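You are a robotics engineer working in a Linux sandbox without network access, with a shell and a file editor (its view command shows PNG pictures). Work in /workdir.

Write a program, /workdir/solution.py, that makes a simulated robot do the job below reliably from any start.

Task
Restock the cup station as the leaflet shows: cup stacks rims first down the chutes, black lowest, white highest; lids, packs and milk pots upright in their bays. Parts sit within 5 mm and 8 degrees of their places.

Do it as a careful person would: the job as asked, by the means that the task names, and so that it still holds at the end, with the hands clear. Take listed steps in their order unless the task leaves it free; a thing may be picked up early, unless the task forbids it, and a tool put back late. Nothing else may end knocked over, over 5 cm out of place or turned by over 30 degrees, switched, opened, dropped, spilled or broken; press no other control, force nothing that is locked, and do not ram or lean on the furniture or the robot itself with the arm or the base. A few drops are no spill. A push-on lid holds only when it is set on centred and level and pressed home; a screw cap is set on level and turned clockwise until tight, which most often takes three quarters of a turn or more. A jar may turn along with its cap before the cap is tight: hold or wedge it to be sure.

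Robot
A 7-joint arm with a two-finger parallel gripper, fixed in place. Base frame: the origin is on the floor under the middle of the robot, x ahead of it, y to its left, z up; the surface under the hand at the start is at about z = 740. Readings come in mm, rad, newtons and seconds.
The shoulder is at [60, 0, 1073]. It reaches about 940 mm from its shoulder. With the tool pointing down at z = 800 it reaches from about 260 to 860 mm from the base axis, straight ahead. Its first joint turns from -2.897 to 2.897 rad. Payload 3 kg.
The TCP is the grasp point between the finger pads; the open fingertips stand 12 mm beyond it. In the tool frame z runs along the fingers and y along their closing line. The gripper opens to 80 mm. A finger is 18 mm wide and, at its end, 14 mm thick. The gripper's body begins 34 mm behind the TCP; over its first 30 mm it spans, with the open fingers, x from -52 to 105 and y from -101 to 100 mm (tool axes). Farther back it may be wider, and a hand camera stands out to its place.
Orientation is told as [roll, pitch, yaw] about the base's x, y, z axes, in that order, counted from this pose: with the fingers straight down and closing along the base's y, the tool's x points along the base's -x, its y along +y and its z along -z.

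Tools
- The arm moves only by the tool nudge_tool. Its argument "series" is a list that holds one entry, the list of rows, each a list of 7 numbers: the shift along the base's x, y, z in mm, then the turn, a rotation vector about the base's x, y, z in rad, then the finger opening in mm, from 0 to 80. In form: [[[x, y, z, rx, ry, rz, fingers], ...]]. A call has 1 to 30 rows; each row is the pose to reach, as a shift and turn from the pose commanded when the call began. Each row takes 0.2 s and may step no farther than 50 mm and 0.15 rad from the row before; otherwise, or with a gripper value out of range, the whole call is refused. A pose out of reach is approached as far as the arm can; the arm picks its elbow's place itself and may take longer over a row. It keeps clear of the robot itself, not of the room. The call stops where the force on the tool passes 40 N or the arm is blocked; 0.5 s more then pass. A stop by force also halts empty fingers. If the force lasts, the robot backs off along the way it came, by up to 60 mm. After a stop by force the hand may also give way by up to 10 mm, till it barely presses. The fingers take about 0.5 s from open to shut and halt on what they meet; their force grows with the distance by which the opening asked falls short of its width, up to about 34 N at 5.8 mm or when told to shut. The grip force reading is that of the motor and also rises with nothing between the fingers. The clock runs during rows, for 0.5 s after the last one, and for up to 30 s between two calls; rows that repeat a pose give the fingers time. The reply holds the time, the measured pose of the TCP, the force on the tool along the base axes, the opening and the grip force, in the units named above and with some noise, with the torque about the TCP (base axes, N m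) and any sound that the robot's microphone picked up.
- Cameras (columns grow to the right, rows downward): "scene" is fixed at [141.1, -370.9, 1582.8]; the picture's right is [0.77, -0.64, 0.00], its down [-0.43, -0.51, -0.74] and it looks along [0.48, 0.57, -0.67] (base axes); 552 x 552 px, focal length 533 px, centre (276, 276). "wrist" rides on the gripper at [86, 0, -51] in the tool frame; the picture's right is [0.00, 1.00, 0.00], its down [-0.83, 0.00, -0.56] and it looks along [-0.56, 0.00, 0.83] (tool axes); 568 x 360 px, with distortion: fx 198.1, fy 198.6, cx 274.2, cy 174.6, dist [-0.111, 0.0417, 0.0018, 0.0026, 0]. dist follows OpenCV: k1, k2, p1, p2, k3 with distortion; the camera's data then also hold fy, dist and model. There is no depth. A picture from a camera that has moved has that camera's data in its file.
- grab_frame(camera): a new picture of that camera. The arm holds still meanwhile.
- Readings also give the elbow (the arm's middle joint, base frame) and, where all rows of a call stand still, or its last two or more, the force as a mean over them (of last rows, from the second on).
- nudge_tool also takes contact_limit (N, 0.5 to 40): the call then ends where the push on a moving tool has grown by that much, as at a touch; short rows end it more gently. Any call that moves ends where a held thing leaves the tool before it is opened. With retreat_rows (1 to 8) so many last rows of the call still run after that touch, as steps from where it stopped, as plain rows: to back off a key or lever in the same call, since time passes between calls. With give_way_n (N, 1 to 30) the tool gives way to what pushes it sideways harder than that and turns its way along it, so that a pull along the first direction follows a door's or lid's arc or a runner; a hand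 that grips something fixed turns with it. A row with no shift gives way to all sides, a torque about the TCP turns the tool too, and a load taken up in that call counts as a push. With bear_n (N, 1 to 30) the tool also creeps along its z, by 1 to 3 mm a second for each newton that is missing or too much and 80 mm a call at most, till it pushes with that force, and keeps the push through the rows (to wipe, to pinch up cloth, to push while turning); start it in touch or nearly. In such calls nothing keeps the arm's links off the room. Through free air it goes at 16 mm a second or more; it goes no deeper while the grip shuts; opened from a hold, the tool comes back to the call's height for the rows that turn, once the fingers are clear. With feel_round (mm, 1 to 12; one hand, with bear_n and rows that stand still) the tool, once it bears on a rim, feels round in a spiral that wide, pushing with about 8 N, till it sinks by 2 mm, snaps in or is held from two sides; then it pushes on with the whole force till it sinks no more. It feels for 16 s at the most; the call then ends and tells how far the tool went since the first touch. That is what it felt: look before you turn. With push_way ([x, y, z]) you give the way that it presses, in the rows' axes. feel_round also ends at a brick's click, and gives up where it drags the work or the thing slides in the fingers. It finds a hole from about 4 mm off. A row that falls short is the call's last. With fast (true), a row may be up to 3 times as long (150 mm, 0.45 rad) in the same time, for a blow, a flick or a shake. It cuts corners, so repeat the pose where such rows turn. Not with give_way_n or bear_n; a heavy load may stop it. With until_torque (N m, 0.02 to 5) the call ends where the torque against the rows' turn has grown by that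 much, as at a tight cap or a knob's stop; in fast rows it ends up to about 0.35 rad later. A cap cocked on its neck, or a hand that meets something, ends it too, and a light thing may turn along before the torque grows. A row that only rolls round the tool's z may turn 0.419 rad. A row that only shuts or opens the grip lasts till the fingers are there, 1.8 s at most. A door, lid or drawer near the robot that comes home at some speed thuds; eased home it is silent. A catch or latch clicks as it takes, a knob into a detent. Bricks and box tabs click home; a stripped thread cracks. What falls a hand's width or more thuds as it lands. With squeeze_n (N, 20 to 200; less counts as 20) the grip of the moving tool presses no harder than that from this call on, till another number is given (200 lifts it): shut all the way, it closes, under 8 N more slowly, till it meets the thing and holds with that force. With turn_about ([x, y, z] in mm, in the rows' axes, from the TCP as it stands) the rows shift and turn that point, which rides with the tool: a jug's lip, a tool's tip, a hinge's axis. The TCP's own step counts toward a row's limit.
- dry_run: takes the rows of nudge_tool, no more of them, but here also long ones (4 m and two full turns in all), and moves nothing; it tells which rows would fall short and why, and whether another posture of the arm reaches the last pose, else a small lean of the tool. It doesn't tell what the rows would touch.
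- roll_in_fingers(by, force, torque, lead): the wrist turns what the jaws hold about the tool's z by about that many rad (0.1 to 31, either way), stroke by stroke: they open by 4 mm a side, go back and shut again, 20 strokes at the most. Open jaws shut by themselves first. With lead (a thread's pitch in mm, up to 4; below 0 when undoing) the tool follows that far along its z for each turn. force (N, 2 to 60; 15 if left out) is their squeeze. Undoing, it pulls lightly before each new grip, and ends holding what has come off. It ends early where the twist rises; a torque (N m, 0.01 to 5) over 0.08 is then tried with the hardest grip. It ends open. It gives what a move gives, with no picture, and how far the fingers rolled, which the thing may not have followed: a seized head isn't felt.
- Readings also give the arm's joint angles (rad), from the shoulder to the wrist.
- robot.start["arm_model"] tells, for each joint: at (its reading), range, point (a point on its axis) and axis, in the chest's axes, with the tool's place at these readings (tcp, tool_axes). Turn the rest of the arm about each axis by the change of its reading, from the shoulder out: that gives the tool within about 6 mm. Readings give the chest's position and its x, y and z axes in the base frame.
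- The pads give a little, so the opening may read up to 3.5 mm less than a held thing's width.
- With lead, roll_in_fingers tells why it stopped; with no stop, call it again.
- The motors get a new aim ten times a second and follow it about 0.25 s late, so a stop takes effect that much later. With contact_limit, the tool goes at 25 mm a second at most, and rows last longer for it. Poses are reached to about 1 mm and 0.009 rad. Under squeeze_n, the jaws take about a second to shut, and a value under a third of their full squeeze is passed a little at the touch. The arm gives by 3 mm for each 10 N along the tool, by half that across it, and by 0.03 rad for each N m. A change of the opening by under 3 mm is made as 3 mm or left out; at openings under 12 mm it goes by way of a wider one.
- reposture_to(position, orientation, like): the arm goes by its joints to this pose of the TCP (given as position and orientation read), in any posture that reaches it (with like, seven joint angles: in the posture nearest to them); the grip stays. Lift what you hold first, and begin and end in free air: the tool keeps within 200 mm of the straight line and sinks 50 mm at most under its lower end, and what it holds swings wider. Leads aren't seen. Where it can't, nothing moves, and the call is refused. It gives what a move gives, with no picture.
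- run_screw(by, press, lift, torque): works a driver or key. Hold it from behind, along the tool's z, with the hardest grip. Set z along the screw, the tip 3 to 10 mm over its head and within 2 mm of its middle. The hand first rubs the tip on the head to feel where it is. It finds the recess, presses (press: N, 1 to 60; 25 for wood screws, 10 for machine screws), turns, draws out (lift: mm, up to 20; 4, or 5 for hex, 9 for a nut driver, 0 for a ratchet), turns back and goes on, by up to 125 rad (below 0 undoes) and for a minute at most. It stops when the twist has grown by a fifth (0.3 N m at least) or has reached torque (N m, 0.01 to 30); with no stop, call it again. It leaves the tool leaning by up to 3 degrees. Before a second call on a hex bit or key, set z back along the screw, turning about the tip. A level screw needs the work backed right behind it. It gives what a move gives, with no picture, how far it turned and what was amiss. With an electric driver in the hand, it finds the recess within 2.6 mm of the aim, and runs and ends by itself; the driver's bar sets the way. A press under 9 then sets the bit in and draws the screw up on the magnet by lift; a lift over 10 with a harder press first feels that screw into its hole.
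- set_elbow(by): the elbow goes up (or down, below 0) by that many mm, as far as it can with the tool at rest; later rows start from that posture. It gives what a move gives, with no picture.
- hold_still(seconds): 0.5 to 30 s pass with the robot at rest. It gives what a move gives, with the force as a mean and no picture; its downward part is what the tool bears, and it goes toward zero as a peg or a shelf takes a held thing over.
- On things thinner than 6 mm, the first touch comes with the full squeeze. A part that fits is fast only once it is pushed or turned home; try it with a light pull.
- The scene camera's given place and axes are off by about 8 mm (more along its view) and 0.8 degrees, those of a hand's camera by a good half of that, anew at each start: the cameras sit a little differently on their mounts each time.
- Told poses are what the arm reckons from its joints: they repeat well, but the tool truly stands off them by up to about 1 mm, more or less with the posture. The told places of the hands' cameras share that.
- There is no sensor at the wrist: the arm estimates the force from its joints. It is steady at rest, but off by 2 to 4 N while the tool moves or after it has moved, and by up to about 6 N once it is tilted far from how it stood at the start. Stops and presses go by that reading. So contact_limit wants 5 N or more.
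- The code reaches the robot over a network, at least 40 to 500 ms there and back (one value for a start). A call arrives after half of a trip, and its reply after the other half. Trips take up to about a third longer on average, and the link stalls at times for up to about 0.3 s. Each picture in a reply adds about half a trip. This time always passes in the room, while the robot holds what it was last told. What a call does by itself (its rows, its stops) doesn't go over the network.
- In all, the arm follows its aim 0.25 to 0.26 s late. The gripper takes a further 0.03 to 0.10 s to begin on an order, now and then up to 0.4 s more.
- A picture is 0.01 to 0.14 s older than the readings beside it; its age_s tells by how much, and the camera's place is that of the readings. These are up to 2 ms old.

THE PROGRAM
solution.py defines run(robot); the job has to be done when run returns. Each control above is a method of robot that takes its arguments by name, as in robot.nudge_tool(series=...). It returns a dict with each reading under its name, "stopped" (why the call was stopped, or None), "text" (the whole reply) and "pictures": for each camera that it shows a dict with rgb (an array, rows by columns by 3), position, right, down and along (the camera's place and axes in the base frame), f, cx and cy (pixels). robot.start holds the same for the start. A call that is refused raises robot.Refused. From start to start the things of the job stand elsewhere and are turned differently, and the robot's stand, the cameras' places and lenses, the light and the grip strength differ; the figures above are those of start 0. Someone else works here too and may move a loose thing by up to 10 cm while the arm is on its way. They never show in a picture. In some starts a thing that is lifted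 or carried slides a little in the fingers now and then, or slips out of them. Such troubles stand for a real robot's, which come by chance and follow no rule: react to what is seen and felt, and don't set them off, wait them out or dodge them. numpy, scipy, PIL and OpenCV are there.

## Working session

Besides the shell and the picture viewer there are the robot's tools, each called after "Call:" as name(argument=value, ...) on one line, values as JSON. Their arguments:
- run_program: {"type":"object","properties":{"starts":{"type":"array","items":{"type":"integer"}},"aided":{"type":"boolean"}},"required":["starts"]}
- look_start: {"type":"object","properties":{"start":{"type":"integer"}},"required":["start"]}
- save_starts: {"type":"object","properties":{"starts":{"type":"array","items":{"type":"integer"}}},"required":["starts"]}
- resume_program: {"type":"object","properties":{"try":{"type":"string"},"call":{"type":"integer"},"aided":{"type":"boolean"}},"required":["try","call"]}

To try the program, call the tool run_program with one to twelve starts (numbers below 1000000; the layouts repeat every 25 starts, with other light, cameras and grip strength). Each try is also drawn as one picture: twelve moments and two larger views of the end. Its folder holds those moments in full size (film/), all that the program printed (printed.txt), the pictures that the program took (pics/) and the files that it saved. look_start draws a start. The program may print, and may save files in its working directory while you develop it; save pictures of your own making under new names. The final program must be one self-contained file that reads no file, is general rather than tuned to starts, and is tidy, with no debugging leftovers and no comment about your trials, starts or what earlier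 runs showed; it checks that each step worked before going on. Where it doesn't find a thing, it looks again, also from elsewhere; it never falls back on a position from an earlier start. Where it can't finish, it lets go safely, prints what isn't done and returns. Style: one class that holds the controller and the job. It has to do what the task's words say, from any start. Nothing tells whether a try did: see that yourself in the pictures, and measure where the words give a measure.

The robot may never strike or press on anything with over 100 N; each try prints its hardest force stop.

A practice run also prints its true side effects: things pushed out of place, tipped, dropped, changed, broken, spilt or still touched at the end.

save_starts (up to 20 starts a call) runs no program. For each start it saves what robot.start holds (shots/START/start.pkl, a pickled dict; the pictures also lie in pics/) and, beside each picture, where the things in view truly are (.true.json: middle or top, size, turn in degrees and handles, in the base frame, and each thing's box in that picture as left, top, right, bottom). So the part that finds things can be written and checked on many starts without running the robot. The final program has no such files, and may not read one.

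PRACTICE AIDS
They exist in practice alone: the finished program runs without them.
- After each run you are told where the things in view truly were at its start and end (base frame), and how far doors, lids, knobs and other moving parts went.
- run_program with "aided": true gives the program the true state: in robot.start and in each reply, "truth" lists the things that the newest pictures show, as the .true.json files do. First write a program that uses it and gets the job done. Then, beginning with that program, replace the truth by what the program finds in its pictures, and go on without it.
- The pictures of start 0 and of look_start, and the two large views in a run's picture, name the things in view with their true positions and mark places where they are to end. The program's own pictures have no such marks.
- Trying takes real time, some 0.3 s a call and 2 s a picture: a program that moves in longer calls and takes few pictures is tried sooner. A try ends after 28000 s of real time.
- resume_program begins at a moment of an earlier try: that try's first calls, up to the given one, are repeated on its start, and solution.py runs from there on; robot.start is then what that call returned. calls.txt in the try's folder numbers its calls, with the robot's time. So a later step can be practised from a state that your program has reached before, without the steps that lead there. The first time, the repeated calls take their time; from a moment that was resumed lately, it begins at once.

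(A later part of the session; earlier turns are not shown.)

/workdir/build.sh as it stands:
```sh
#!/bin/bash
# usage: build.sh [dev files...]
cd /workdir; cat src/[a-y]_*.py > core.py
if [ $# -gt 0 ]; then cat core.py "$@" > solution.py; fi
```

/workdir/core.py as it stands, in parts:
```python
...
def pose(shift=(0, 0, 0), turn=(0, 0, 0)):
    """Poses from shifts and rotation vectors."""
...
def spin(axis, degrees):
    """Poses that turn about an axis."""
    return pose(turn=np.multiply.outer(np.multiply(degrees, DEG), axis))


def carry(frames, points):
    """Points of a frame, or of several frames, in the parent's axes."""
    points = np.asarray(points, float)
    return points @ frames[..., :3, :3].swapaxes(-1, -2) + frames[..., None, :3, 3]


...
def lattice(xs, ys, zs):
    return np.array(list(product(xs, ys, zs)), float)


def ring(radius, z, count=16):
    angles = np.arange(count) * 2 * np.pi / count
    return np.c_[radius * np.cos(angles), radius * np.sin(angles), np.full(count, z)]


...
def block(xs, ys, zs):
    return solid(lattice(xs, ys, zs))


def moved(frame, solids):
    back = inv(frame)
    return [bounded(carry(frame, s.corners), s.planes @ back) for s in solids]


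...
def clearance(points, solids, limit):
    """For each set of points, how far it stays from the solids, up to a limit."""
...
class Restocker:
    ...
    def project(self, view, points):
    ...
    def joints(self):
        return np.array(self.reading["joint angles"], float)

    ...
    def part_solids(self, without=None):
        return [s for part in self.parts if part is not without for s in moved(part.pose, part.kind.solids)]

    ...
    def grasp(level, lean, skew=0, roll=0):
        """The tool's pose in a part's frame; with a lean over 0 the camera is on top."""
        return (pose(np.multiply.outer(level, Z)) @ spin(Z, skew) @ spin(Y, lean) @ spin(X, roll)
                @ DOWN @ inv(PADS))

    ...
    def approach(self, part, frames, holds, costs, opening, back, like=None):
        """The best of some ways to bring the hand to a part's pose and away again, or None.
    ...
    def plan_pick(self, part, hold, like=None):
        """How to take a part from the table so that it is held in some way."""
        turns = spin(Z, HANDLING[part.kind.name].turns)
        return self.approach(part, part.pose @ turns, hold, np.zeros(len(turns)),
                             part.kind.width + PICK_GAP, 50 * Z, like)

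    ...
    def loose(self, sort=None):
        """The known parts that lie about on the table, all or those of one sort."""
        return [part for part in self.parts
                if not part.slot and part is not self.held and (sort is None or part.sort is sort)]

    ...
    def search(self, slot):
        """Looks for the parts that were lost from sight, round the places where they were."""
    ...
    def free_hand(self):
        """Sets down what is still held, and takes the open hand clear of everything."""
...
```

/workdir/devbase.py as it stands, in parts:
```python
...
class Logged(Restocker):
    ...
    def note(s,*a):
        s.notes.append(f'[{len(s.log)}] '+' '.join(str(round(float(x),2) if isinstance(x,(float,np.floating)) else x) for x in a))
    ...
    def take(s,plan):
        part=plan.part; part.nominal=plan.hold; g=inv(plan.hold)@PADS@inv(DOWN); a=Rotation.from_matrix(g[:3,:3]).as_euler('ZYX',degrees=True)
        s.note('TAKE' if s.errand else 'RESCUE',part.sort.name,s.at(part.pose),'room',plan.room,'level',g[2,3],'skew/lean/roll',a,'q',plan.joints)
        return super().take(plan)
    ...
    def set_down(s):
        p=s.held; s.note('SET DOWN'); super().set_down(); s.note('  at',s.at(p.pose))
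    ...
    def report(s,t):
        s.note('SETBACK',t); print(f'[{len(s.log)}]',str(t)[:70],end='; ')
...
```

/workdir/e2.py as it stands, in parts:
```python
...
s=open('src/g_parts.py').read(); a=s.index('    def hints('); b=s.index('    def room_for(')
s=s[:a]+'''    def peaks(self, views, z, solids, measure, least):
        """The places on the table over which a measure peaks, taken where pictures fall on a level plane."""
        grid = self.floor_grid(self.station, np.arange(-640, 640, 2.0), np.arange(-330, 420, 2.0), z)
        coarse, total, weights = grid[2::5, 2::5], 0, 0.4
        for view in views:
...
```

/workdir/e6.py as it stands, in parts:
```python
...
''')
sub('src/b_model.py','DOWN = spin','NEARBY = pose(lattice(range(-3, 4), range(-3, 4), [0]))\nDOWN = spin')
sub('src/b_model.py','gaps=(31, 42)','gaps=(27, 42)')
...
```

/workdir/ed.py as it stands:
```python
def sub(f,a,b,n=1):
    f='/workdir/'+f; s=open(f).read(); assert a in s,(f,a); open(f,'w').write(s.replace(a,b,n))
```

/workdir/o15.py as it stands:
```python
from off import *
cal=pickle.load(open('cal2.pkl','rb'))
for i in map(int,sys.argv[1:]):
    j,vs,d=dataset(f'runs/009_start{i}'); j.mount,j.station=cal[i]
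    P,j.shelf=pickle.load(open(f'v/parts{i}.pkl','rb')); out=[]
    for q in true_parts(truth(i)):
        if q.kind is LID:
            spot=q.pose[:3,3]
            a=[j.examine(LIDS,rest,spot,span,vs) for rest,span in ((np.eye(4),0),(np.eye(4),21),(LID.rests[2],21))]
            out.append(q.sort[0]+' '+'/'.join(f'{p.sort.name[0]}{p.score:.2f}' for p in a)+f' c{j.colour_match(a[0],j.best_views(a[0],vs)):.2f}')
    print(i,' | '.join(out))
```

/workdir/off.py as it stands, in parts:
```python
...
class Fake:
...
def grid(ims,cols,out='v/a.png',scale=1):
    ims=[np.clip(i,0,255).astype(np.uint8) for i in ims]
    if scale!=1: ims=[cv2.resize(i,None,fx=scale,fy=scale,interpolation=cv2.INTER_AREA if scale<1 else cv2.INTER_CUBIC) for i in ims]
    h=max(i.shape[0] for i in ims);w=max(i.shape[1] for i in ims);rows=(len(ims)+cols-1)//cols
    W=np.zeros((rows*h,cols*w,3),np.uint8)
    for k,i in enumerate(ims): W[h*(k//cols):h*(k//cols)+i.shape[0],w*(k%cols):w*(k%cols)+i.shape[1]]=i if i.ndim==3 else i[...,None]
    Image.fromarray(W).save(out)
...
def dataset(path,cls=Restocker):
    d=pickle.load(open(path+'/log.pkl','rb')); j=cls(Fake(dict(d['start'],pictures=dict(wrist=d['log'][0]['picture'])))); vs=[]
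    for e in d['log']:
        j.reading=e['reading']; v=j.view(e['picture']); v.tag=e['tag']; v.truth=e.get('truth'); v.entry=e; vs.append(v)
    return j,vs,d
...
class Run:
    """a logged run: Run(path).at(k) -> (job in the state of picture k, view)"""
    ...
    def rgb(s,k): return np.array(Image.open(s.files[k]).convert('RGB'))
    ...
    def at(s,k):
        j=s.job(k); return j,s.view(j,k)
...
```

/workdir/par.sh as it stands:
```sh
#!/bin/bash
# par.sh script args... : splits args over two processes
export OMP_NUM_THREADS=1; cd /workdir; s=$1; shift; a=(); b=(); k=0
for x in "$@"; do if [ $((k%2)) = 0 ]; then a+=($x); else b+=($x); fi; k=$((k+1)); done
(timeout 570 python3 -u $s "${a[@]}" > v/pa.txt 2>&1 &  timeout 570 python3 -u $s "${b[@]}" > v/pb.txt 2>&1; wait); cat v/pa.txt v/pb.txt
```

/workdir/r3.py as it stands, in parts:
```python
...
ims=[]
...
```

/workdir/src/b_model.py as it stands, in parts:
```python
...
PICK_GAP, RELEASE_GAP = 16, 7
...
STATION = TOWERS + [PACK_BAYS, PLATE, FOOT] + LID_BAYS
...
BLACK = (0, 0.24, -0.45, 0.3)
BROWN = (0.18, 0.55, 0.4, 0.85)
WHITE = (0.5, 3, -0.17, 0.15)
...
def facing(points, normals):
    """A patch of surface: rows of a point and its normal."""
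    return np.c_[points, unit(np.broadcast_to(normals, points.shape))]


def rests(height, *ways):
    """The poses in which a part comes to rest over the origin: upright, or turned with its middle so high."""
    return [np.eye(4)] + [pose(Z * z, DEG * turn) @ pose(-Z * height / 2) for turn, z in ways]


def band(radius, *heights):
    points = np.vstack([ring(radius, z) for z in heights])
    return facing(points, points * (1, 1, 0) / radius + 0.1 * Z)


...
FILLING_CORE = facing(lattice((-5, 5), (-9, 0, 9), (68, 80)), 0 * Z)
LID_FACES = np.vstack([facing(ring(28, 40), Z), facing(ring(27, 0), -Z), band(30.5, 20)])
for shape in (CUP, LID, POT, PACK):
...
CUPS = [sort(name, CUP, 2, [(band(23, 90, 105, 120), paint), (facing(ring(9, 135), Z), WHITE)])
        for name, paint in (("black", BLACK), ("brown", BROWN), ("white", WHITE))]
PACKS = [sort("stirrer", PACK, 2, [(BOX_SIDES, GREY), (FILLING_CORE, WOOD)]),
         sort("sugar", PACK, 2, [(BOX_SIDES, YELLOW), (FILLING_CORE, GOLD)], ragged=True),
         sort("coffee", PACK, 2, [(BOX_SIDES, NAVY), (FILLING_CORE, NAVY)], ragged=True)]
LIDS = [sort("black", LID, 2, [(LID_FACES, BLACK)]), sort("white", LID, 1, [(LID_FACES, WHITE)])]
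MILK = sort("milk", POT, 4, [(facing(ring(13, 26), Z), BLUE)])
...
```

View /workdir/v/a.png

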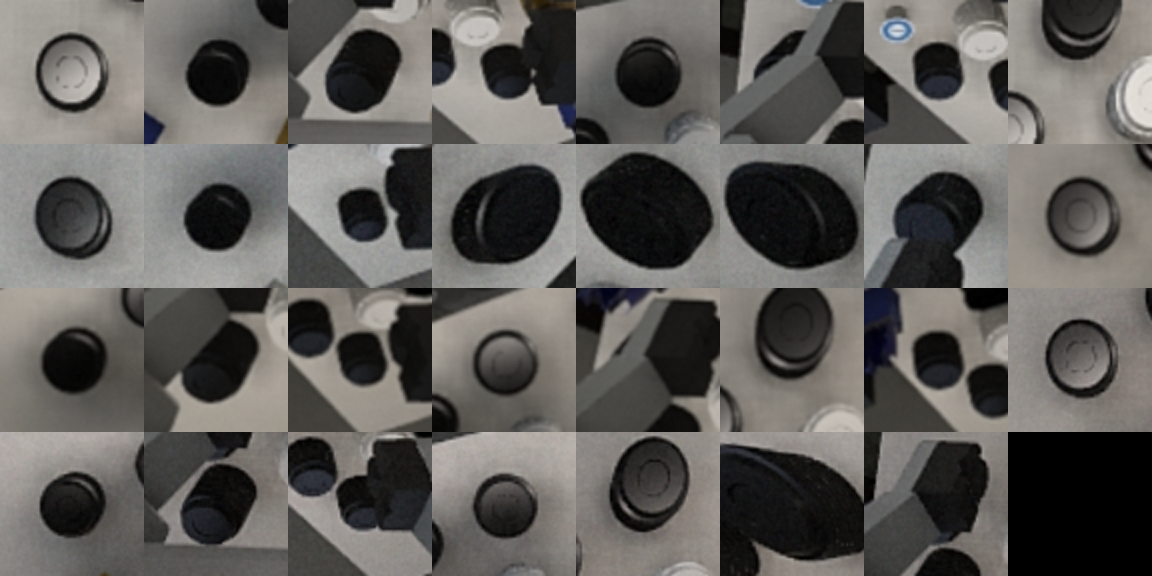

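```bash
cd /workdir; python3 - <<'EOF'
from ed import sub
sub('src/b_model.py','''LID_FACES = np.vstack([facing(ring(28, 40), Z), facing(ring(27, 0), -Z), band(30.5, 20)])''','''LID_FACES = np.vstack([facing(ring(15, 45.5), Z), facing(ring(15, 0), -Z), band(30.5, 25)])''')
sub('src/b_model.py','''BROWN = (''','''GLOSSY_BLACK = (0, 0.4, -0.5, 0.3)
BROWN = (''')
sub('src/b_model.py','''[(LID_FACES, BLACK)]''','''[(LID_FACES, GLOSSY_BLACK)]''')
sub('off.py','''j=cls(Fake(dict(d['start'],pictures=dict(wrist=d['log'][0]['picture'])))); vs=[]''','''j=cls(Fake(dict(d['start'],**d['log'][0]['reading'],pictures=dict(wrist=d['log'][0]['picture'])))); vs=[]''')
EOF
./build.sh devbase.py; ./par.sh o15.py $(seq 1 24)
```

```text
1 b b0.73/b0.72/b0.77 c0.72 | w w0.65/w0.65/w0.53 c1.00 | b b0.85/b0.85/b0.91 c0.89
3 b b0.81/b0.81/b0.87 c0.78 | w w0.66/w0.66/w0.52 c1.00 | b b0.77/b0.77/b0.59 c0.96
5 b b0.75/b0.75/b0.89 c0.79 | w w0.60/w0.60/w0.60 c1.00 | b b0.73/b0.74/b0.65 c0.79
7 b b0.69/b0.68/b0.76 c0.73 | w w0.70/w0.70/w0.55 c1.00 | b b0.80/b0.80/b0.79 c0.89
9 b b0.63/b0.63/b0.65 c0.72 | w w0.64/w0.64/w0.57 c1.00 | b b0.75/b0.75/b0.69 c0.80
11 b b0.74/b0.74/b0.85 c0.95 | w w0.63/w0.65/w0.57 c1.00 | b b0.83/b0.83/b0.85 c0.96
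13 b b0.76/b0.78/b0.85 c0.73 | w w0.66/w0.66/w0.60 c0.99 | b b0.81/b0.82/b0.81 c0.92
15 b b0.71/b0.72/b0.83 c0.92 | w w0.66/w0.66/w0.49 c0.97 | b b0.78/b0.78/b0.84 c0.76
17 b b0.78/b0.78/b0.96 c0.96 | w w0.54/w0.56/w0.53 c1.00 | b b0.82/b0.82/b0.88 c0.92
19 b b0.76/b0.77/b0.88 c0.98 | w w0.59/w0.63/w0.43 c1.00 | b b0.77/b0.77/b0.77 c0.95
21 b b0.67/b0.65/b0.70 c0.75 | w w0.59/w0.59/w0.56 c1.00 | b b0.68/b0.70/b0.74 c0.75
23 b b0.78/b0.78/b0.79 c0.79 | w w0.73/w0.73/w0.58 c1.00 | b b0.78/b0.78/b0.78 c0.94
2 b b0.75/b0.75/b0.85 c0.82 | w w0.60/w0.61/w0.55 c1.00 | b b0.82/b0.81/b0.75 c0.95
4 b b0.76/b0.76/b0.82 c0.79 | w w0.59/w0.59/w0.39 c1.00 | b b0.76/b0.76/b0.58 c0.96
6 b b0.77/b0.77/b0.79 c0.93 | w w0.60/w0.62/w0.54 c0.99 | b b0.71/b0.74/b0.82 c0.96
8 b b0.76/b0.76/b0.78 c0.93 | w w0.60/w0.63/w0.52 c1.00 | b b0.77/b0.77/b0.76 c0.82
10 b b0.78/b0.77/b0.75 c0.89 | w w0.56/w0.56/w0.48 c1.00 | b b0.75/b0.75/b0.79 c0.92
12 b b0.68/b0.68/b0.65 c0.75 | w w0.65/w0.65/w0.51 c1.00 | b b0.80/b0.80/b0.87 c0.89
14 b b0.67/b0.69/b0.75 c0.65 | w w0.65/w0.65/w0.62 c1.00 | b b0.69/b0.70/b0.70 c0.75
16 b b0.73/b0.73/b0.87 c0.78 | w w0.57/w0.57/w0.50 c1.00 | b b0.80/b0.80/b0.80 c0.85
18 b b0.77/b0.77/b0.71 c0.92 | w w0.62/w0.62/w0.46 c0.97 | b b0.75/b0.73/b0.68 c0.75
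20 b b0.76/b0.76/b0.75 c0.95 | w w0.56/w0.56/w0.47 c1.00 | b b0.76/b0.76/b0.70 c0.77
22 b b0.74/b0.76/b0.80 c0.77 | w w0.61/w0.61/w0.50 c1.00 | b b0.78/b0.78/b0.78 c0.90
24 b b0.77/b0.77/b0.93 c0.94 | w w0.61/w0.61/w0.52 c1.00 | b b0.70/b0.70/b0.72 c0.95
```

```bash
cd /workdir; cat > dev3.py <<'EOF'


class Layer(Logged):
    force=None
    def plan_set_down(s,part):
        if s.force is None: return super().plan_set_down(part)
        spots = carry(s.station, lattice(range(-480, 481, 20), range(-150, 121, 18), [0]))
        taken = moved(s.station, STATION) + s.shelf + s.part_solids(part) + moved(s.station, [block((-230, 230), (-400, 0), (0, 100))])
        free = clearance(spots[:, None] + np.outer((5, 20, 80), Z), taken, 110) - part.kind.width / 2
        costs = np.abs(norm(spots - s.shoulder, axis=1) - 600) / 60 - free / 8
        best = [k for k in np.argsort(costs) if free[k] > 15][:90:3]
        turns=np.concatenate([spin(Z,range(0,360,20))@s.force@spin(Z,a) for a in (0,180)])
        for h in (0,12,25):
            frames=(pose(spots[best]+h*Z)[:,None]@turns).reshape(-1,4,4)
            if plan:=s.approach(part,frames,part.hold,np.repeat(costs[best],len(turns)),part.gap+PICK_GAP,50*Z,s.joints()): s.note('  lay h',h); return plan
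    def lay(s,parts,level,leans,rest):
        plans=[s.plan_pick(p,inv(s.grasp(level,l))) for p in parts for l in leans]
        plan=max(filter(None,plans),key=lambda p:p.merit,default=None)
        if not plan: s.note('LAY no pick'); return
        sort=plan.part.sort; others=[p for p in s.loose(sort) if p is not plan.part]
        try:
            s.take(plan); s.force=plan.part.kind.rests[rest]; s.set_down()
        except Setback as e: s.report(e)
        s.force=None; s.free_hand(); s.note('LAID',sort.name,rest)
        if s.lost: s.search(Record(sort=None))
        return [p for p in s.loose(sort) if not any(p is o for o in others)]
    def survey(s):
        super().survey()
        s.lay(s.loose(CUPS[0]),110,(45,60),1)
        s.lay(s.loose(CUPS[2]),110,(45,60),1)
        s.lay(s.loose(PACKS[0]),74,(50,-50),1)
        s.lay(s.loose(PACKS[2]),74,(50,-50),1)
        for sort in LIDS:
            ps=s.lay(s.loose(sort),35,(45,),1)
            if ps and abs(ps[0].pose[2,2])<0.5: s.lay(ps,20,(135,),2)
        s.lay([p for p in s.loose(LIDS[0]) if p.pose[2,2]>0.9],35,(45,),1)
        ps=s.lay(s.loose(MILK),20,(35,45),1)
        if ps and abs(ps[0].pose[2,2])<0.5: s.lay(ps,14,(125,135),2)
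        s.lay([p for p in s.loose(MILK) if p.pose[2,2]>0.9],20,(35,45),1)
        s.note('JOB')
Job=Layer
EOF
./build.sh devbase.py dev3.py; python3 -c "import solution"
```

```text
(no output)
```

Call:
run_program(starts=[2,3], aided=true)

```text
start 2: the program ran to its end; ended at 3411 s after 1774 calls; force stops 0; side effects: rs lids on the floor; rs lids on the floor; picture: runs/014_start2/film.png
truly, at the start (base frame, mm): cup station middle [507.0, -186.0, 837.0], turned -136.0 degrees; black espresso cup stack middle [726.0, 42.0, 808.0], turned -138.0 degrees; brown espresso cup stack middle [851.0, 53.0, 808.0], turned 21.0 degrees; white espresso cup stack middle [680.0, 189.0, 808.0], turned 122.0 degrees; black espresso cup stack middle [768.0, -77.0, 808.0], turned 135.0 degrees; brown espresso cup stack middle [540.0, 113.0, 808.0], turned -71.0 degrees; white espresso cup stack middle [759.0, 117.0, 808.0], turned -137.0 degrees; black espresso lid stack middle [119.0, -427.0, 763.0], turned 20.0 degrees; white espresso lid stack middle [136.0, -297.0, 763.0], turned -34.0 degrees; black espresso lid stack middle [245.0, -189.0, 763.0], turned 12.0 degrees; stirrer pack middle [399.0, -51.0, 789.0], turned -140.0 degrees; stirrer pack middle [166.0, -564.0, 789.0], turned -173.0 degrees; sugar pack middle [351.0, -491.0, 789.0], turned 126.0 degrees; sugar pack middle [191.0, -363.0, 789.0], turned -111.0 degrees; coffee pack middle [468.0, -514.0, 789.0], turned -120.0 degrees; coffee pack middle [439.0, -591.0, 789.0], turned 78.0 degrees
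truly, at the end (base frame, mm): cup station middle [507.0, -186.0, 837.0], turned -136.0 degrees; black espresso cup stack middle [591.0, -25.0, 821.0], turned -148.0 degrees; brown espresso cup stack middle [376.0, -298.0, 868.0], turned -128.0 degrees; white espresso cup stack middle [407.0, -334.0, 915.0], turned -2.0 degrees; black espresso cup stack middle [341.0, -264.0, 823.0], turned 26.0 degrees; brown espresso cup stack middle [625.0, -57.0, 868.0], turned -161.0 degrees; white espresso cup stack middle [659.0, -90.0, 915.0], turned -109.0 degrees; black espresso lid stack middle [543.0, -122.0, 771.0], turned 62.0 degrees; stirrer pack middle [571.0, -178.0, 841.0], turned -136.0 degrees; stirrer pack middle [596.0, -153.0, 841.0], turned -136.0 degrees; sugar pack middle [546.0, -202.0, 841.0], turned -136.0 degrees; sugar pack middle [521.0, -224.0, 841.0], turned -136.0 degrees; coffee pack middle [496.0, -250.0, 841.0], turned -136.0 degrees; coffee pack middle [471.0, -274.0, 841.0], turned -135.0 degrees; milk pot middle [501.0, -72.0, 764.0], turned -177.0 degrees; milk pot middle [464.0, -108.0, 764.0], turned 96.0 degrees
8] the black lid stack is not seen where it was; [60] the white lid stack met something on its way down; [61] the white lid stack has slid in the fingers; [63] the white lid stack met something on its way down; [68] the white lid stack slipped out of the fingers; [86] the white lid stack is not seen where it was; [88] the milk pot met something on its way down; [90] the milk pot met something on its way down; [92] the milk pot met something on its way down; [96] the white lid stack is not seen where it was; [100] the white lid stack is not seen where it was; [105] the milk pot met something on its way down; [147] the white lid stack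 is not seen where it was; [190] the white lid stack is not seen where it was; [195] the white lid stack is not seen where it was; [200] the white lid stack is not seen where it was; [225] the black lid stack is not seen where it was; [247] the white lid stack is not seen where it was; [258] the black lid stack is not seen where it was; [272] the black lid stack is not seen where it was; [275] the black lid stack is not seen where it was; [291] the sugar pack met something on its way down; [295] the black lid stack is not seen where it was; [297] the arm refuses a move: it found no way there; nothing moved; [298] the black lid stack is not seen where it was; [308] the black lid stack is not seen where it was; [325] the white lid stack is not seen where it was; [337] the black lid stack is not in the fingers; [354] the black lid stack is not in the fingers; [356] there is no way to bring a black lid stack to its place; [358] the black lid stack is not seen where it was; [362] the black lid stack is not in the fingers; [380] the black lid stack is not in the fingers; [397] the black lid stack is not in the fingers; [399] there is no way to bring a white lid stack to its place; [402] there is no way to bring a white lid stack to its place; [405] there is no way to bring a white lid stack to its place; [440] there is no way to bring a black lid stack to its place; [443] the black lid stack is not seen where it was; [460] the black lid stack is not seen where it was; [462] there is no way to bring a black lid stack to its place; [465] the black lid stack is not in the fingers; [468] there is no way to bring a white lid stack to its place; [471] there is no way to bring a white lid stack to its place; [474] there is no way to bring a white lid stack to its place; [477] not done: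 black lid stack, white lid stack; filled 17 1935 3410.2

start 3: the program ran to its end; ended at 1487 s after 1013 calls; force stops 0; side effects: none; picture: runs/014_start3/film.png
truly, at the start (base frame, mm): cup station middle [538.0, 243.0, 837.0], turned -88.0 degrees; black espresso cup stack middle [527.0, 521.0, 808.0], turned -93.0 degrees; brown espresso cup stack middle [632.0, 655.0, 808.0], turned -170.0 degrees; white espresso cup stack middle [436.0, 666.0, 808.0], turned -60.0 degrees; black espresso cup stack middle [722.0, 534.0, 808.0], turned -144.0 degrees; brown espresso cup stack middle [442.0, 519.0, 808.0], turned -91.0 degrees; white espresso cup stack middle [624.0, 567.0, 808.0], turned -70.0 degrees; black espresso lid stack middle [364.0, -163.0, 763.0], turned 48.0 degrees; white espresso lid stack middle [454.0, -43.0, 763.0], turned -96.0 degrees; black espresso lid stack middle [359.0, 52.0, 763.0], turned 174.0 degrees; stirrer pack middle [636.0, -86.0, 789.0], turned -144.0 degrees; stirrer pack middle [478.0, -127.0, 789.0], turned -54.0 degrees; sugar pack middle [542.0, -243.0, 789.0], turned -85.0 degrees; sugar pack middle [558.0, -112.0, 789.0], turned 71.0 degrees; coffee pack middle [653.0, -11.0, 789.0], turned -137.0 degrees; coffee pack middle [552.0, -52.0, 789.0], turned 92.0 degrees
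truly, at the end (base frame, mm): cup station middle [538.0, 243.0, 837.0], turned -88.0 degrees; black espresso cup stack middle [486.0, 69.0, 821.0], turned 155.0 degrees; brown espresso cup stack middle [533.0, 68.0, 868.0], turned 23.0 degrees; white espresso cup stack middle [580.0, 72.0, 916.0], turned 141.0 degrees; black espresso cup stack middle [475.0, 416.0, 821.0], turned 41.0 degrees; brown espresso cup stack middle [523.0, 418.0, 868.0], turned 159.0 degrees; white espresso cup stack middle [569.0, 419.0, 916.0], turned -14.0 degrees; black espresso lid stack middle [515.0, 313.0, 771.0], turned -104.0 degrees; white espresso lid stack middle [518.0, 241.0, 771.0], turned -112.0 degrees; black espresso lid stack middle [520.0, 172.0, 771.0], turned 164.0 degrees; stirrer pack middle [574.0, 332.0, 841.0], turned -88.0 degrees; stirrer pack middle [575.0, 297.0, 841.0], turned -88.0 degrees; sugar pack middle [576.0, 262.0, 841.0], turned -88.0 degrees; sugar pack middle [577.0, 226.0, 841.0], turned 92.0 degrees; coffee pack middle [578.0, 192.0, 841.0], turned 92.0 degrees; coffee pack middle [579.0, 158.0, 841.0], turned -89.0 degrees
[105] the white cup stack is not seen where it was; [146] the white lid stack is not seen where it was; [169] the sugar pack met something on its way down; [181] the milk pot is not seen where it was; [232] the station is restocked; filled 19 863 1486.9
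```

```bash
cd /workdir; grep -v -e '  stat' -e '  load' runs/014_start3/notes.txt | cut -c1-190 | head -150
```

```text
[15] FOUND 19 0.54
[15] LAY no pick
[15] RESCUE white cup stack [-426.  -90.    0.] room 12.0 level 110.0 skew/lean/roll [ 0. 60.  0.] q [ 1.3  0.9 -0.   1.  -1.   1.5 -1.2]
[17]   width 43.5
[19] SET DOWN
[19]   lay h 0
[21]   faint black cup stack [-278.   -3.    0.] 0.4
[21]   at [-462.  -97.   29.]
[21] LAID white cup stack 1
[24] FOUND 19 [('white cup stack', [-453.0, -95.0, 28.0], 0.42, 0.0)]
[24] LAY no pick
[24] LAY no pick
[24] RESCUE black lid stack [ 401. -187.    0.] room 12.0 level 35.0 skew/lean/roll [ 0. 45.  0.] q [-0.8 -0.1 -0.   2.5  0.5  1.3  0.5]
[26]   width 59.8
[28] SET DOWN
[28]   lay h 25
[30]   at [ 460. -138.   54.]
[30] LAID black lid stack 1
[33] FOUND 19 [('black lid stack', [441.0, -117.0, 0.0], 0.78, 1.0)]
[33] RESCUE white lid stack [282. -93.   0.] room 12.0 level 35.0 skew/lean/roll [ 0. 45.  0.] q [ 0.8 -0.2 -0.9  2.6  2.7  0.1  0.3]
[34]   faint white lid stack [282. -93.   0.] 0.33
[35]   width 59.2
[37] SET DOWN
[37]   lay h 12
[39]   at [420.  92.  41.]
[39] LAID white lid stack 1
[42] FOUND 19 [('white lid stack', [420.0, 91.0, 30.0], 0.36, 0.0)]
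[42] LAY no pick
[42] RESCUE black lid stack [ 441. -117.    0.] room 12.0 level 35.0 skew/lean/roll [ 0. 45.  0.] q [-0.6 -0.1  0.   2.6  1.7  0.4  0.9]
[43]   faint white lid stack [420.  91.  30.] 0.38
[44]   width 59.8
[46] SET DOWN
[46]   lay h 25
[48]   at [ 474. -128.   53.]
[48] LAID black lid stack 1
[50]   faint white lid stack [420.  91.  30.] 0.34
[51]   faint white lid stack [420.  91.  30.] 0.37
[51] FOUND 19 [('black lid stack', [459.0, -84.0, 0.0], 0.78, 1.0)]
[51] RESCUE milk pot [ -21. -188.    0.] room 11.56 level 20.0 skew/lean/roll [ 0. 35.  0.] q [ 0.7  0.1 -0.   2.3  0.   1.3  0.1]
[53]   width 36.6
[55] SET DOWN
[55]   lay h 25
[57]   at [ 368. -147.   38.]
[57] LAID milk pot 1
[60] FOUND 19 [('milk pot', [366.0, -155.0, 14.0], 0.69, 0.2)]
[60] LAY no pick
[60] RESCUE milk pot [ -91. -170.    0.] room 11.56 level 20.0 skew/lean/roll [ 0. 35.  0.] q [ 1.   0.  -0.   2.5 -0.8  0.9 -0.9]
[62]   width 36.6
[64] SET DOWN
[64]   lay h 25
[66]   at [ 469. -144.   38.]
[66] LAID milk pot 1
[69] FOUND 19 [('milk pot', [471.0, -142.0, 14.0], 0.67, 0.2)]
[69] JOB
[69] TAKE black cup stack [-285.  190.    0.] room 12.0 level 110.0 skew/lean/roll [ 0. 30.  0.] q [ 0.7  0.8 -0.   1.  -0.4  0.9 -2.3]
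[71]   width 42.9
[73] PUT [0] room 12.0 q [ 1.  -0.1  0.   2.4 -0.3  0.7  1.2]
[76] TAKE brown cup stack [-278.  -88.    0.] room 12.0 level 110.0 skew/lean/roll [ 0. 30.  0.] q [ 1.   0.6 -0.   1.2 -0.3  1.7 -0.6]
[77]   faint white cup stack [-453.  -95.   28.] 0.37
[78]   faint white cup stack [-453.  -95.   28.] 0.31
[78]   width 42.9
[80] PUT [1] room 12.0 q [ 0.9 -0.1  0.   2.4 -0.2  0.6  1.2]
[83] TAKE white cup stack [-321.   94.    0.] room 12.0 level 110.0 skew/lean/roll [ 0. 15.  0.] q [0.7 0.7 0.  1.1 0.3 1.3 1.6]
[85]   width 42.9
[87] PUT [2] room 12.0 q [ 0.9 -0.   0.   2.2 -0.6  0.7  1.2]
[90] TAKE black cup stack [-278.   -3.    0.] room 12.0 level 110.0 skew/lean/roll [ 0. 45.  0.] q [ 1.   0.8 -0.   1.1 -0.6  1.8 -0.9]
[91]   faint white cup stack [-453.  -95.   28.] 0.4
[92]   width 43.4
[94] PUT [3] room 12.0 q [ 0.2 -0.7  0.   2.8  0.   1.   0.2]
[97] TAKE brown cup stack [-408.  105.    0.] room 12.0 level 110.0 skew/lean/roll [ 0. 45.  0.] q [ 1.   1.1 -0.   0.7 -0.8  1.1 -1.8]
[99]   width 43.4
[101] PUT [4] room 12.0 q [ 0.2 -0.5  0.   2.7  0.   0.9  0.1]
[104] TAKE white cup stack [-453.  -95.   28.] room 11.06 level 110.0 skew/lean/roll [ 0. 60.  0.] q [ 1.5  0.5 -0.3  2.1 -0.1  0.1  0.8]
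[105]   faint white cup stack [-453.  -95.   28.] 0.3
[105] SETBACK the white cup stack is not seen where it was
[108] FOUND 19 [('white cup stack', [-458.0, -98.0, 32.0], 0.48, -0.1)]
[108] TAKE white cup stack [-458.  -98.   32.] room 12.0 level 110.0 skew/lean/roll [ 0. 75.  0.] q [ 1.2  0.5 -0.   1.9 -0.2  0.4  0.7]
[110]   width 44.3
[112] PUT [5] room 12.0 q [ 0.1 -0.   0.   2.1  0.1  1.6  0.1]
[115] TAKE stirrer pack [333.  87.   0.] room 12.0 level 74.0 skew/lean/roll [  0. -10.   0.] q [-0.2  0.2 -0.   2.2  0.2  0.7 -1. ]
[117]   faint white lid stack [420.  91.  30.] 0.34
[117]   width 35.0
[119] PUT [6] room 12.0 q [ 0.5  0.3  0.   2.   0.2  0.8 -1.2]
[122] TAKE stirrer pack [367. -72.   0.] room 12.0 level 74.0 skew/lean/roll [0. 0. 0.] q [-0.3 -0.2 -0.   2.6  0.   0.7 -2.5]
[123]   faint milk pot [ 366. -155.   14.] 0.3
[123]   faint milk pot [ 471. -142.   14.] 0.4
[124]   width 35.0
[126] PUT [7] room 12.0 q [ 0.5 -0.  -0.   2.2  0.   0.9 -1.1]
[129] TAKE coffee pack [296.   4.   0.] room 12.0 level 74.0 skew/lean/roll [  0. -10.   0.] q [-0.1  0.  -0.   2.4  0.2  0.8 -1.9]
[131]   width 35.4
[133] PUT [8] room 12.0 q [ 0.8  0.2 -0.5  2.2 -0.1  0.9  1.9]
[136] RESCUE coffee pack [258. 107.   0.] room 12.0 level 74.0 skew/lean/roll [ 70. -25.   0.] q [-0.1  0.4  0.   1.8  0.4  1.2 -2.3]
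[138]   width 20.5
[140] SET DOWN
[142]   STOP stopped in row 12: the force on the tool changed by as much as was ask [1.4, -1.7, 1.3] [303. 104.  80.]
[142]   at [300. 102.  -1.]
[144]   faint white lid stack [420.  91.  30.] 0.31
[145]   faint white lid stack [420.  91.  30.] 0.34
[145] FOUND 19 [('coffee pack', [300.0, 102.0, 0.0], 0.84, 1.0)]
[145] TAKE coffee pack [300. 102.   0.] room 10.92 level 74.0 skew/lean/roll [ 0. 32.  0.] q [-0.1  0.2  0.   2.2  0.9  0.5  1.5]
[146]   faint white lid stack [420.  91.  30.] 0.26
[146] SETBACK the white lid stack is not seen where it was
[149] FOUND 19 [('white lid stack', [420.0, 91.0, 30.0], 0.43, 0.0)]
[149] TAKE coffee pack [300. 102.   0.] room 10.92 level 74.0 skew/lean/roll [ 0. 32.  0.] q [-0.1  0.2  0.   2.2  0.9  0.5  1.5]
[150]   faint white lid stack [420.  91.  30.] 0.34
[151]   width 35.2
[153] PUT [9] room 12.0 q [ 0.5  0.6 -0.   1.4 -0.5  1.5 -1. ]
[156] TAKE sugar pack [486. -12.   0.] room 12.0 level 74.0 skew/lean/roll [0. 0. 0.] q [-0.5  0.1 -0.   2.2  0.   0.8 -2.1]
[158]   width 35.2
[160] PUT [10] room 12.0 q [ 0.5 -0.1 -0.   2.3  0.   0.9 -1.1]
[163] TAKE sugar pack [356.   9.   0.] room 12.0 level 74.0 skew/lean/roll [0. 0. 0.] q [-0.2  0.  -0.   2.3  0.   0.8 -1.5]
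[165]   width 35.2
[167] PUT [11] room 10.2 q [ 0.4  0.1 -0.   2.1  0.   1.  -1.2]
[169]   STOP stopped in row 5: the force on the tool changed by as much as was aske [1.9, -0.1, 3.3] [ 20.  38. 159.]
[169] SETBACK the sugar pack met something on its way down
[169] PUT [11] room 10.2 q [ 0.4  0.1 -0.   2.1  0.   1.  -1.2]
[172] TAKE black lid stack [459. -84.   0.] room 12.0 level 35.0 skew/lean/roll [  0. -20.   0.] q [-0.5  0.3  0.   2.3  0.1  0.9 -3.1]
[174]   width 59.5
[176] PUT [12] room 6.84 q [ 0.6  0.3 -0.   2.6  0.1 -0.3  0.1]
[179]   unseen black lid stack [-70. -23.   8.] 0.25 0.04
[180] TAKE black lid stack [ 186. -185.    0.] room 12.0 level 35.0 skew/lean/roll [ 0. 30.  0.] q [-0.  -0.2  0.1  2.9 -2.3  0.2 -0.5]
[181]   faint milk pot [  61. -218.    0.] 0.29
[181] SETBACK the milk pot is not seen where it was
[184] FOUND 19 [('milk pot', [61.0, -219.0, 0.0], 0.79, 1.0)]
[184] TAKE black lid stack [ 186. -185.    0.] room 12.0 level 35.0 skew/lean/roll [ 0. 30.  0.] q [-0.  -0.2  0.1  2.9 -2.3  0.2 -0.5]
[185]   faint milk pot [  61. -219.    0.] 0.3
[186]   width 59.5
[188] PUT [13] room 7.83 q [ 0.5  0.2 -0.   2.5 -1.6  0.6 -0.8]
[191]   unseen black lid stack [ 70. -23.   8.] 0.54 0.0
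[192] RESCUE white lid stack [420.  91.  30.] room 12.0 level 35.0 skew/lean/roll [ 0. 53.  0.] q [-0.4  0.9  0.   1.3  0.3  1.5 -2.7]
[194]   width 59.4
[196] PUT [14] room 7.07 q [ 0.6  0.2 -0.   2.5 -2.   0.7 -0.5]
[199]   unseen white lid stack [ -0. -23.   8.] 0.68 0.0
[200] TAKE milk pot [-237. -191.    0.] room 12.0 level 23.0 skew/lean/roll [  0. -15.   0.] q [ 1.1  0.4 -0.1  2.4 -0.4  0.2  0.8]
[202]   width 37.0
[204] PUT [15] room 7.5 q [ 0.8  0.3 -0.1  2.5 -0.1  0.   0.2]
[207]   unseen milk pot [-75. -86.  11.] 0.81 0.12
[208] TAKE milk pot [  61. -219.    0.] room 12.0 level 23.0 skew/lean/roll [ 0. 35.  0.] q [ 0.8  0.1 -0.   2.7 -0.5  0.9 -0.3]
[210]   width 36.6
[212] PUT [16] room 10.23 q [ 0.5  0.2 -0.   2.6 -1.8  0.4 -0.6]
[215] TAKE milk pot [ 471. -142.   14.] room 6.31 level 23.0 skew/lean/roll [  0. -25.   0.] q [-1.   0.4  0.   2.3  0.9  1.2  0.4]
[217]   width 36.6
[219] PUT [17] room 5.93 q [ 0.8  0.3 -0.1  2.7  0.2 -0.3  0. ]
[222] TAKE milk pot [ 366. -155.   14.] room 6.31 level 23.0 skew/lean/roll [  0. -25.   0.] q [-0.8  0.3  0.   2.5  0.9  1.1  0.3]
[224]   width 36.6
[226] PUT [18] room 5.04 q [ 0.2  0.3  0.2  2.8 -0.4 -0.3 -0. ]
[232]   unseen white cup stack [-174.   85.  127.] 0.15 None
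[232]   unseen white cup stack [-174.   85.  127.] 0.0 None
[232]   unseen black cup stack [174. -11.  31.] 0.0 None
[232]   unseen brown cup stack [174.  37.  79.] 0.0 None
```

View /workdir/runs/014_start3/film.png

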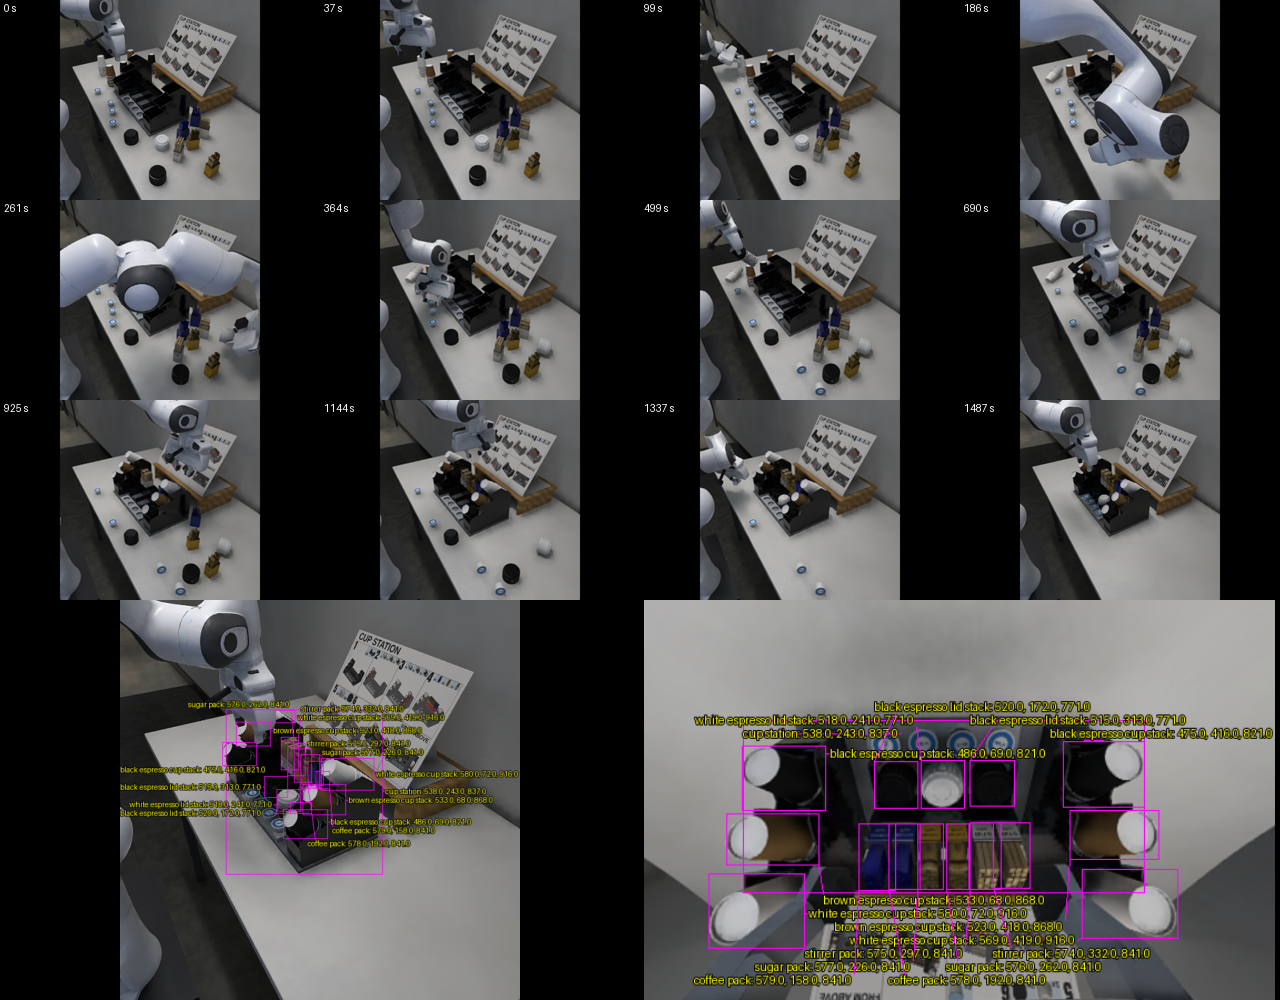

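```bash
cd /workdir; grep -v -e '  stat' runs/014_start2/notes.txt | cut -c1-170 | awk -F'[][]' '$2>=22 && $2<=112'
```

```text
[24] FOUND 19 [('black cup stack', [380.0, 31.0, 28.0], 0.51, 0.0)]
[24] RESCUE white cup stack [-384. -150.    0.] room 12.0 level 110.0 skew/lean/roll [ 0. 60.  0.] q [ 0.6  0.9 -0.   1.  -0.8  2.  -0.9]
[26]   width 44.2
[28]   load 0.65 [-2.3  0.1  1.2 -0.  -1.   0. ] 44.2
[28] SET DOWN
[28]   lay h 0
[29]   load 0.67 [-2.4  0.2  1.2 -0.  -0.7  0. ] 44.2
[30]   load 0.6 [-2.4  0.1  1.2 -0.  -0.8  0. ] 44.2
[30]   at [-529. -103.   28.]
[30] LAID white cup stack 1
[33] FOUND 19 [('white cup stack', [-520.0, -103.0, 31.0], 0.55, -0.1)]
[33] RESCUE stirrer pack [ -17. -172.    0.] room 12.0 level 74.0 skew/lean/roll [ 0. 50.  0.] q [ 0.1 -0.  -0.   2.4 -0.4  1.6 -0.4]
[35]   width 35.0
[37]   load 0.57 [-0.3  1.  -0.3  0.  -0.1  0. ] 35.0
[37] SET DOWN
[37]   lay h 12
[38]   load 0.96 [-23.8   0.9  16.8  -0.   -3.8  -0. ] 35.0
[38] SETBACK the stirrer pack has slid in the fingers
[38] SET DOWN
[39]   load 0.99 [-23.8   0.9  16.8  -0.   -3.9  -0. ] 35.0
[40]   load 0.97 [-23.8   0.9  16.8  -0.   -3.9  -0. ] 35.0
[40]   at [-321. -132.   -2.]
[40] LAID stirrer pack 1
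[43] FOUND 19 [('stirrer pack', [-316.0, -127.0, 0.0], 0.79, 1.0)]
[43] LAY no pick
[43] RESCUE black lid stack [448. -97.   0.] room 12.0 level 35.0 skew/lean/roll [ 0. 45.  0.] q [-1.6 -0.   0.   2.5  1.3  0.8  0.9]
[45]   width 59.7
[47]   load 0.44 [ 1.9 -0.2  1.6 -0.   0.1 -0. ] 59.7
[47] SET DOWN
[47]   lay h 12
[48]   load 0.49 [ 1.8 -0.1  1.7 -0.  -0.2 -0. ] 59.7
[49]   load 0.52 [ 1.8 -0.1  1.7 -0.  -0.2  0. ] 59.7
[49]   at [ 470. -111.   40.]
[49] LAID black lid stack 1
[52] FOUND 19 [('black lid stack', [480.0, -126.0, 0.0], 0.58, 1.0)]
[52] RESCUE white lid stack [ 342. -179.    0.] room 12.0 level 35.0 skew/lean/roll [ 0. 45.  0.] q [-1.6 -0.1 -0.   2.6  0.8  1.2  0.7]
[54]   width 59.4
[56]   load 0.64 [-3.6  0.9  3.2 -0.  -3.8 -0. ] 59.4
[56] SET DOWN
[56]   lay h 0
[57]   load 0.53 [-3.8  0.9  3.4 -0.  -3.4 -0. ] 59.4
[58]   load 0.59 [-3.7  0.9  3.3 -0.  -3.2 -0. ] 59.4
[58]   faint black lid stack [ 480. -126.    0.] 0.17
[58] SETBACK the black lid stack is not seen where it was
[58] SET DOWN
[59]   load 0.63 [-3.6  1.   3.2 -0.  -3.5 -0. ] 59.4
[59]   STOP stopped in row 25: the force on the tool changed by as much as was ask [1.9, 1.4, -3.6] [ 484. -136.   97.]
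[60]   load 0.61 [-3.6  0.9  3.2 -0.  -3.9 -0. ] 59.4
[60]   STOP stopped in row 4: the force on the tool changed by as much as was aske [2.2, -0.5, -6.0] [ 483. -136.   88.]
[60] SETBACK the white lid stack met something on its way down
[60] SET DOWN
[61]   load 0.47 [ 2.   0.9 -2.  -0.   0.5 -0. ] 59.4
[61] SETBACK the white lid stack has slid in the fingers
[61] SET DOWN
[62]   load 0.62 [ 3.8  1.1 -4.1 -0.   2.1 -0. ] 59.4
[62]   STOP stopped in row 25: the force on the tool changed by as much as was ask [2.1, -1.8, -5.0] [ 485. -134.   86.]
[63]   load 0.57 [ 3.9  1.  -4.2 -0.   2.6 -0. ] 59.4
[63]   STOP stopped in row 3: the force on the tool changed by as much as was aske [1.1, -1.3, -4.4] [ 485. -135.   78.]
[63] SETBACK the white lid stack met something on its way down
[63] LAID white lid stack 1
[66] FOUND 19 [('black lid stack', [486.0, -132.0, 0.0], 0.53, 1.0)]
[66] RESCUE black lid stack [ 486. -132.    0.] room 12.0 level 35.0 skew/lean/roll [ 0. 45.  0.] q [-1.8 -0.2  0.   2.7  1.   1.   0.8]
[68] SETBACK the white lid stack slipped out of the fingers
[68] LAID black lid stack 1
[69]   faint black lid stack [ 486. -132.    0.] 0.02
[71] FOUND 18 [('white lid stack', [463.0, -16.0, 30.0], 0.3, 0.0)]
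[71] RESCUE milk pot [  57. -177.    0.] room 11.56 level 20.0 skew/lean/roll [ 0. 35.  0.] q [-0.2 -0.1  0.   2.6 -0.1  1.3 -0.2]
[73]   width 36.6
[75]   load 0.91 [0.4 1.1 0.3 0.  0.2 0. ] 36.6
[75] SET DOWN
[75]   lay h 25
[76]   load 0.81 [ 0.4  1.1  0.3 -0.   0.5  0. ] 36.6
[77]   load 0.88 [ 0.4  1.1  0.3 -0.   0.4  0. ] 36.6
[77]   at [ 473. -160.   38.]
[77] LAID milk pot 1
[79]   faint white lid stack [463. -16.  30.] 0.36
[80]   faint white lid stack [463. -16.  30.] 0.14
[80] FOUND 18 [('white lid stack', [480.0, -148.0, 46.0], 0.34, -1.0), ('black lid stack', [561.0, -268.0, 30.0], 0.31, 0.0)]
[80] RESCUE milk pot [  32. -255.    0.] room 10.81 level 20.0 skew/lean/roll [ 0. 45.  0.] q [-0.1 -0.1  0.   2.6 -0.   1.4 -0. ]
[82]   width 37.0
[84]   load 0.9 [-0.3  1.2 -0.3  0.  -0.1 -0. ] 37.0
[84] SET DOWN
[84]   lay h 0
[85]   load 0.95 [-0.3  1.1 -0.2  0.   0.  -0. ] 37.0
[86]   load 0.88 [-0.3  1.1 -0.2 -0.   0.1 -0. ] 37.0
[86]   faint white lid stack [ 480. -148.   46.] 0.14
[86] SETBACK the white lid stack is not seen where it was
[86] SET DOWN
[87]   load 0.76 [-0.3  1.  -0.3  0.   0.1 -0. ] 37.0
[88]   load 0.93 [-0.2  1.  -0.3  0.   0.1 -0. ] 37.0
[88]   STOP stopped in row 5: the force on the tool changed by as much as was aske [3.1, -1.4, -1.8] [ 484. -134.   62.]
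[88] SETBACK the milk pot met something on its way down
[88] SET DOWN
[89]   load 0.72 [-0.2  0.9 -0.4 -0.  -0.1 -0. ] 37.0
[90]   load 0.82 [-0.2  1.1 -0.4  0.   0.1  0. ] 37.0
[90]   STOP stopped in row 5: the force on the tool changed by as much as was aske [2.0, -0.1, -3.8] [ 484. -135.   62.]
[90] SETBACK the milk pot met something on its way down
[90] SET DOWN
[91]   load 0.67 [ 1.7  1.  -2.4 -0.   1.5  0. ] 37.0
[92]   load 0.71 [ 1.7  0.9 -2.4 -0.   1.5  0. ] 37.0
[92]   STOP stopped in row 5: the force on the tool changed by as much as was aske [2.4, -0.5, -1.6] [ 484. -134.   61.]
[92] SETBACK the milk pot met something on its way down
[92] LAID milk pot 1
[93]   faint black lid stack [ 561. -268.   30.] 0.24
[95] FOUND 17 [('white lid stack', [481.0, -149.0, 0.0], 0.33, 1.0)]
[95] JOB
[95] SET DOWN
[96]   load 0.73 [ 1.7  1.2 -2.4 -0.   1.7  0. ] 37.0
[96]   faint white lid stack [ 481. -149.    0.] 0.18
[96] SETBACK the white lid stack is not seen where it was
[99] FOUND 17 [('white lid stack', [482.0, -150.0, 0.0], 0.31, 1.0)]
[99] SET DOWN
[100]   load 0.73 [ 1.7  1.1 -2.3 -0.   1.8  0. ] 37.0
[100]   faint white lid stack [ 482. -150.    0.] 0.16
[100] SETBACK the white lid stack is not seen where it was
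[103] FOUND 17 [('white lid stack', [294.0, 221.0, 0.0], 0.36, 1.0)]
[103] SET DOWN
[104]   load 0.71 [ 1.7  1.1 -2.4 -0.   1.9  0. ] 37.0
[105]   load 0.69 [ 1.7  1.2 -2.4  0.   2.1  0. ] 37.0
[105]   STOP stopped in row 4: the force on the tool changed by as much as was aske [3.7, -0.6, -1.4] [ 482. -127.   63.]
[105] SETBACK the milk pot met something on its way down
[105] SET DOWN
[106]   load 0.94 [ 1.   1.1 -1.6 -0.   1.8  0. ] 37.0
[107]   load 0.86 [ 1.   1.2 -1.6 -0.   1.9  0. ] 37.0
[107]   STOP stopped in row 11: the force on the tool changed by as much as was ask [2.1, -3.0, 0.5] [ 482. -128.   26.]
[107]   at [ 480. -133.    2.]
[110] FOUND 18 [('milk pot', [482.0, -135.0, 0.0], 0.85, 1.0), ('milk pot', [497.0, -190.0, 14.0], 0.49, 0.2)]
```

```bash
cd /workdir; cat r3.py; cat > z1.py <<'EOF'
from off import *
# z1.py run x y ks size : crops round a station point
r=Run(sys.argv[1]); x,y=map(float,sys.argv[2:4]); ks=eval(f'[{sys.argv[4]}]'); h=int(sys.argv[5]) if len(sys.argv)>5 else 60; ims=[]
for k in ks:
    j,v=r.at(k); c=j.project(v,carry(j.station,[(x,y,25)]))[0].astype(int); c=np.clip(c,h,np.array(v.rgb.shape[1::-1])-h)
    im=cv2.resize(v.rgb[c[1]-h:c[1]+h,c[0]-h:c[0]+h].astype(np.uint8),(240,240),interpolation=cv2.INTER_CUBIC); cv2.putText(im,str(k),(2,14),0,.5,(255,0,0),1); ims.append(im)
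    print(k,[(t['name'][:22],carry(inv(j.station),[t['centre']])[0].round().tolist(),t['tilt']) for t in v.truth or [] if norm(carry(inv(j.station),[t['centre']])[0][:2]-(x,y))<110])
grid(ims,min(5,len(ims)))
EOF
python3 z1.py 014_start2 480 -126 49,50,51,56,57,63,64,65,66,67 55
```

```text
from off import *
ims=[]
for a in sys.argv[2:]:
    n,ks=a.split(':'); r=Run(n)
    for k in ks.split(','): ims.append(up(r.rgb(int(k))))
grid(ims,int(sys.argv[1]),scale=0.8 if int(sys.argv[1])>2 else 1)
49 [('black espresso lid sta', [480.0, -130.0, 31.0], 90)]
50 [('black espresso lid sta', [480.0, -130.0, 31.0], 90)]
51 [('black espresso lid sta', [480.0, -130.0, 31.0], 90)]
56 [('black espresso lid sta', [480.0, -130.0, 31.0], 90), ('white espresso lid sta', [482.0, -46.0, 185.0], 86)]
57 [('black espresso lid sta', [480.0, -130.0, 31.0], 90), ('white espresso lid sta', [483.0, -45.0, 78.0], 87)]
63 [('black espresso lid sta', [485.0, -135.0, 30.0], 90), ('white espresso lid sta', [481.0, -211.0, 274.0], 54)]
64 [('black espresso lid sta', [485.0, -135.0, 30.0], 90), ('white espresso lid sta', [531.0, -145.0, 282.0], 47)]
65 [('black espresso lid sta', [485.0, -135.0, 30.0], 90), ('white espresso lid sta', [521.0, -85.0, 282.0], 23)]
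66 []
67 []
```

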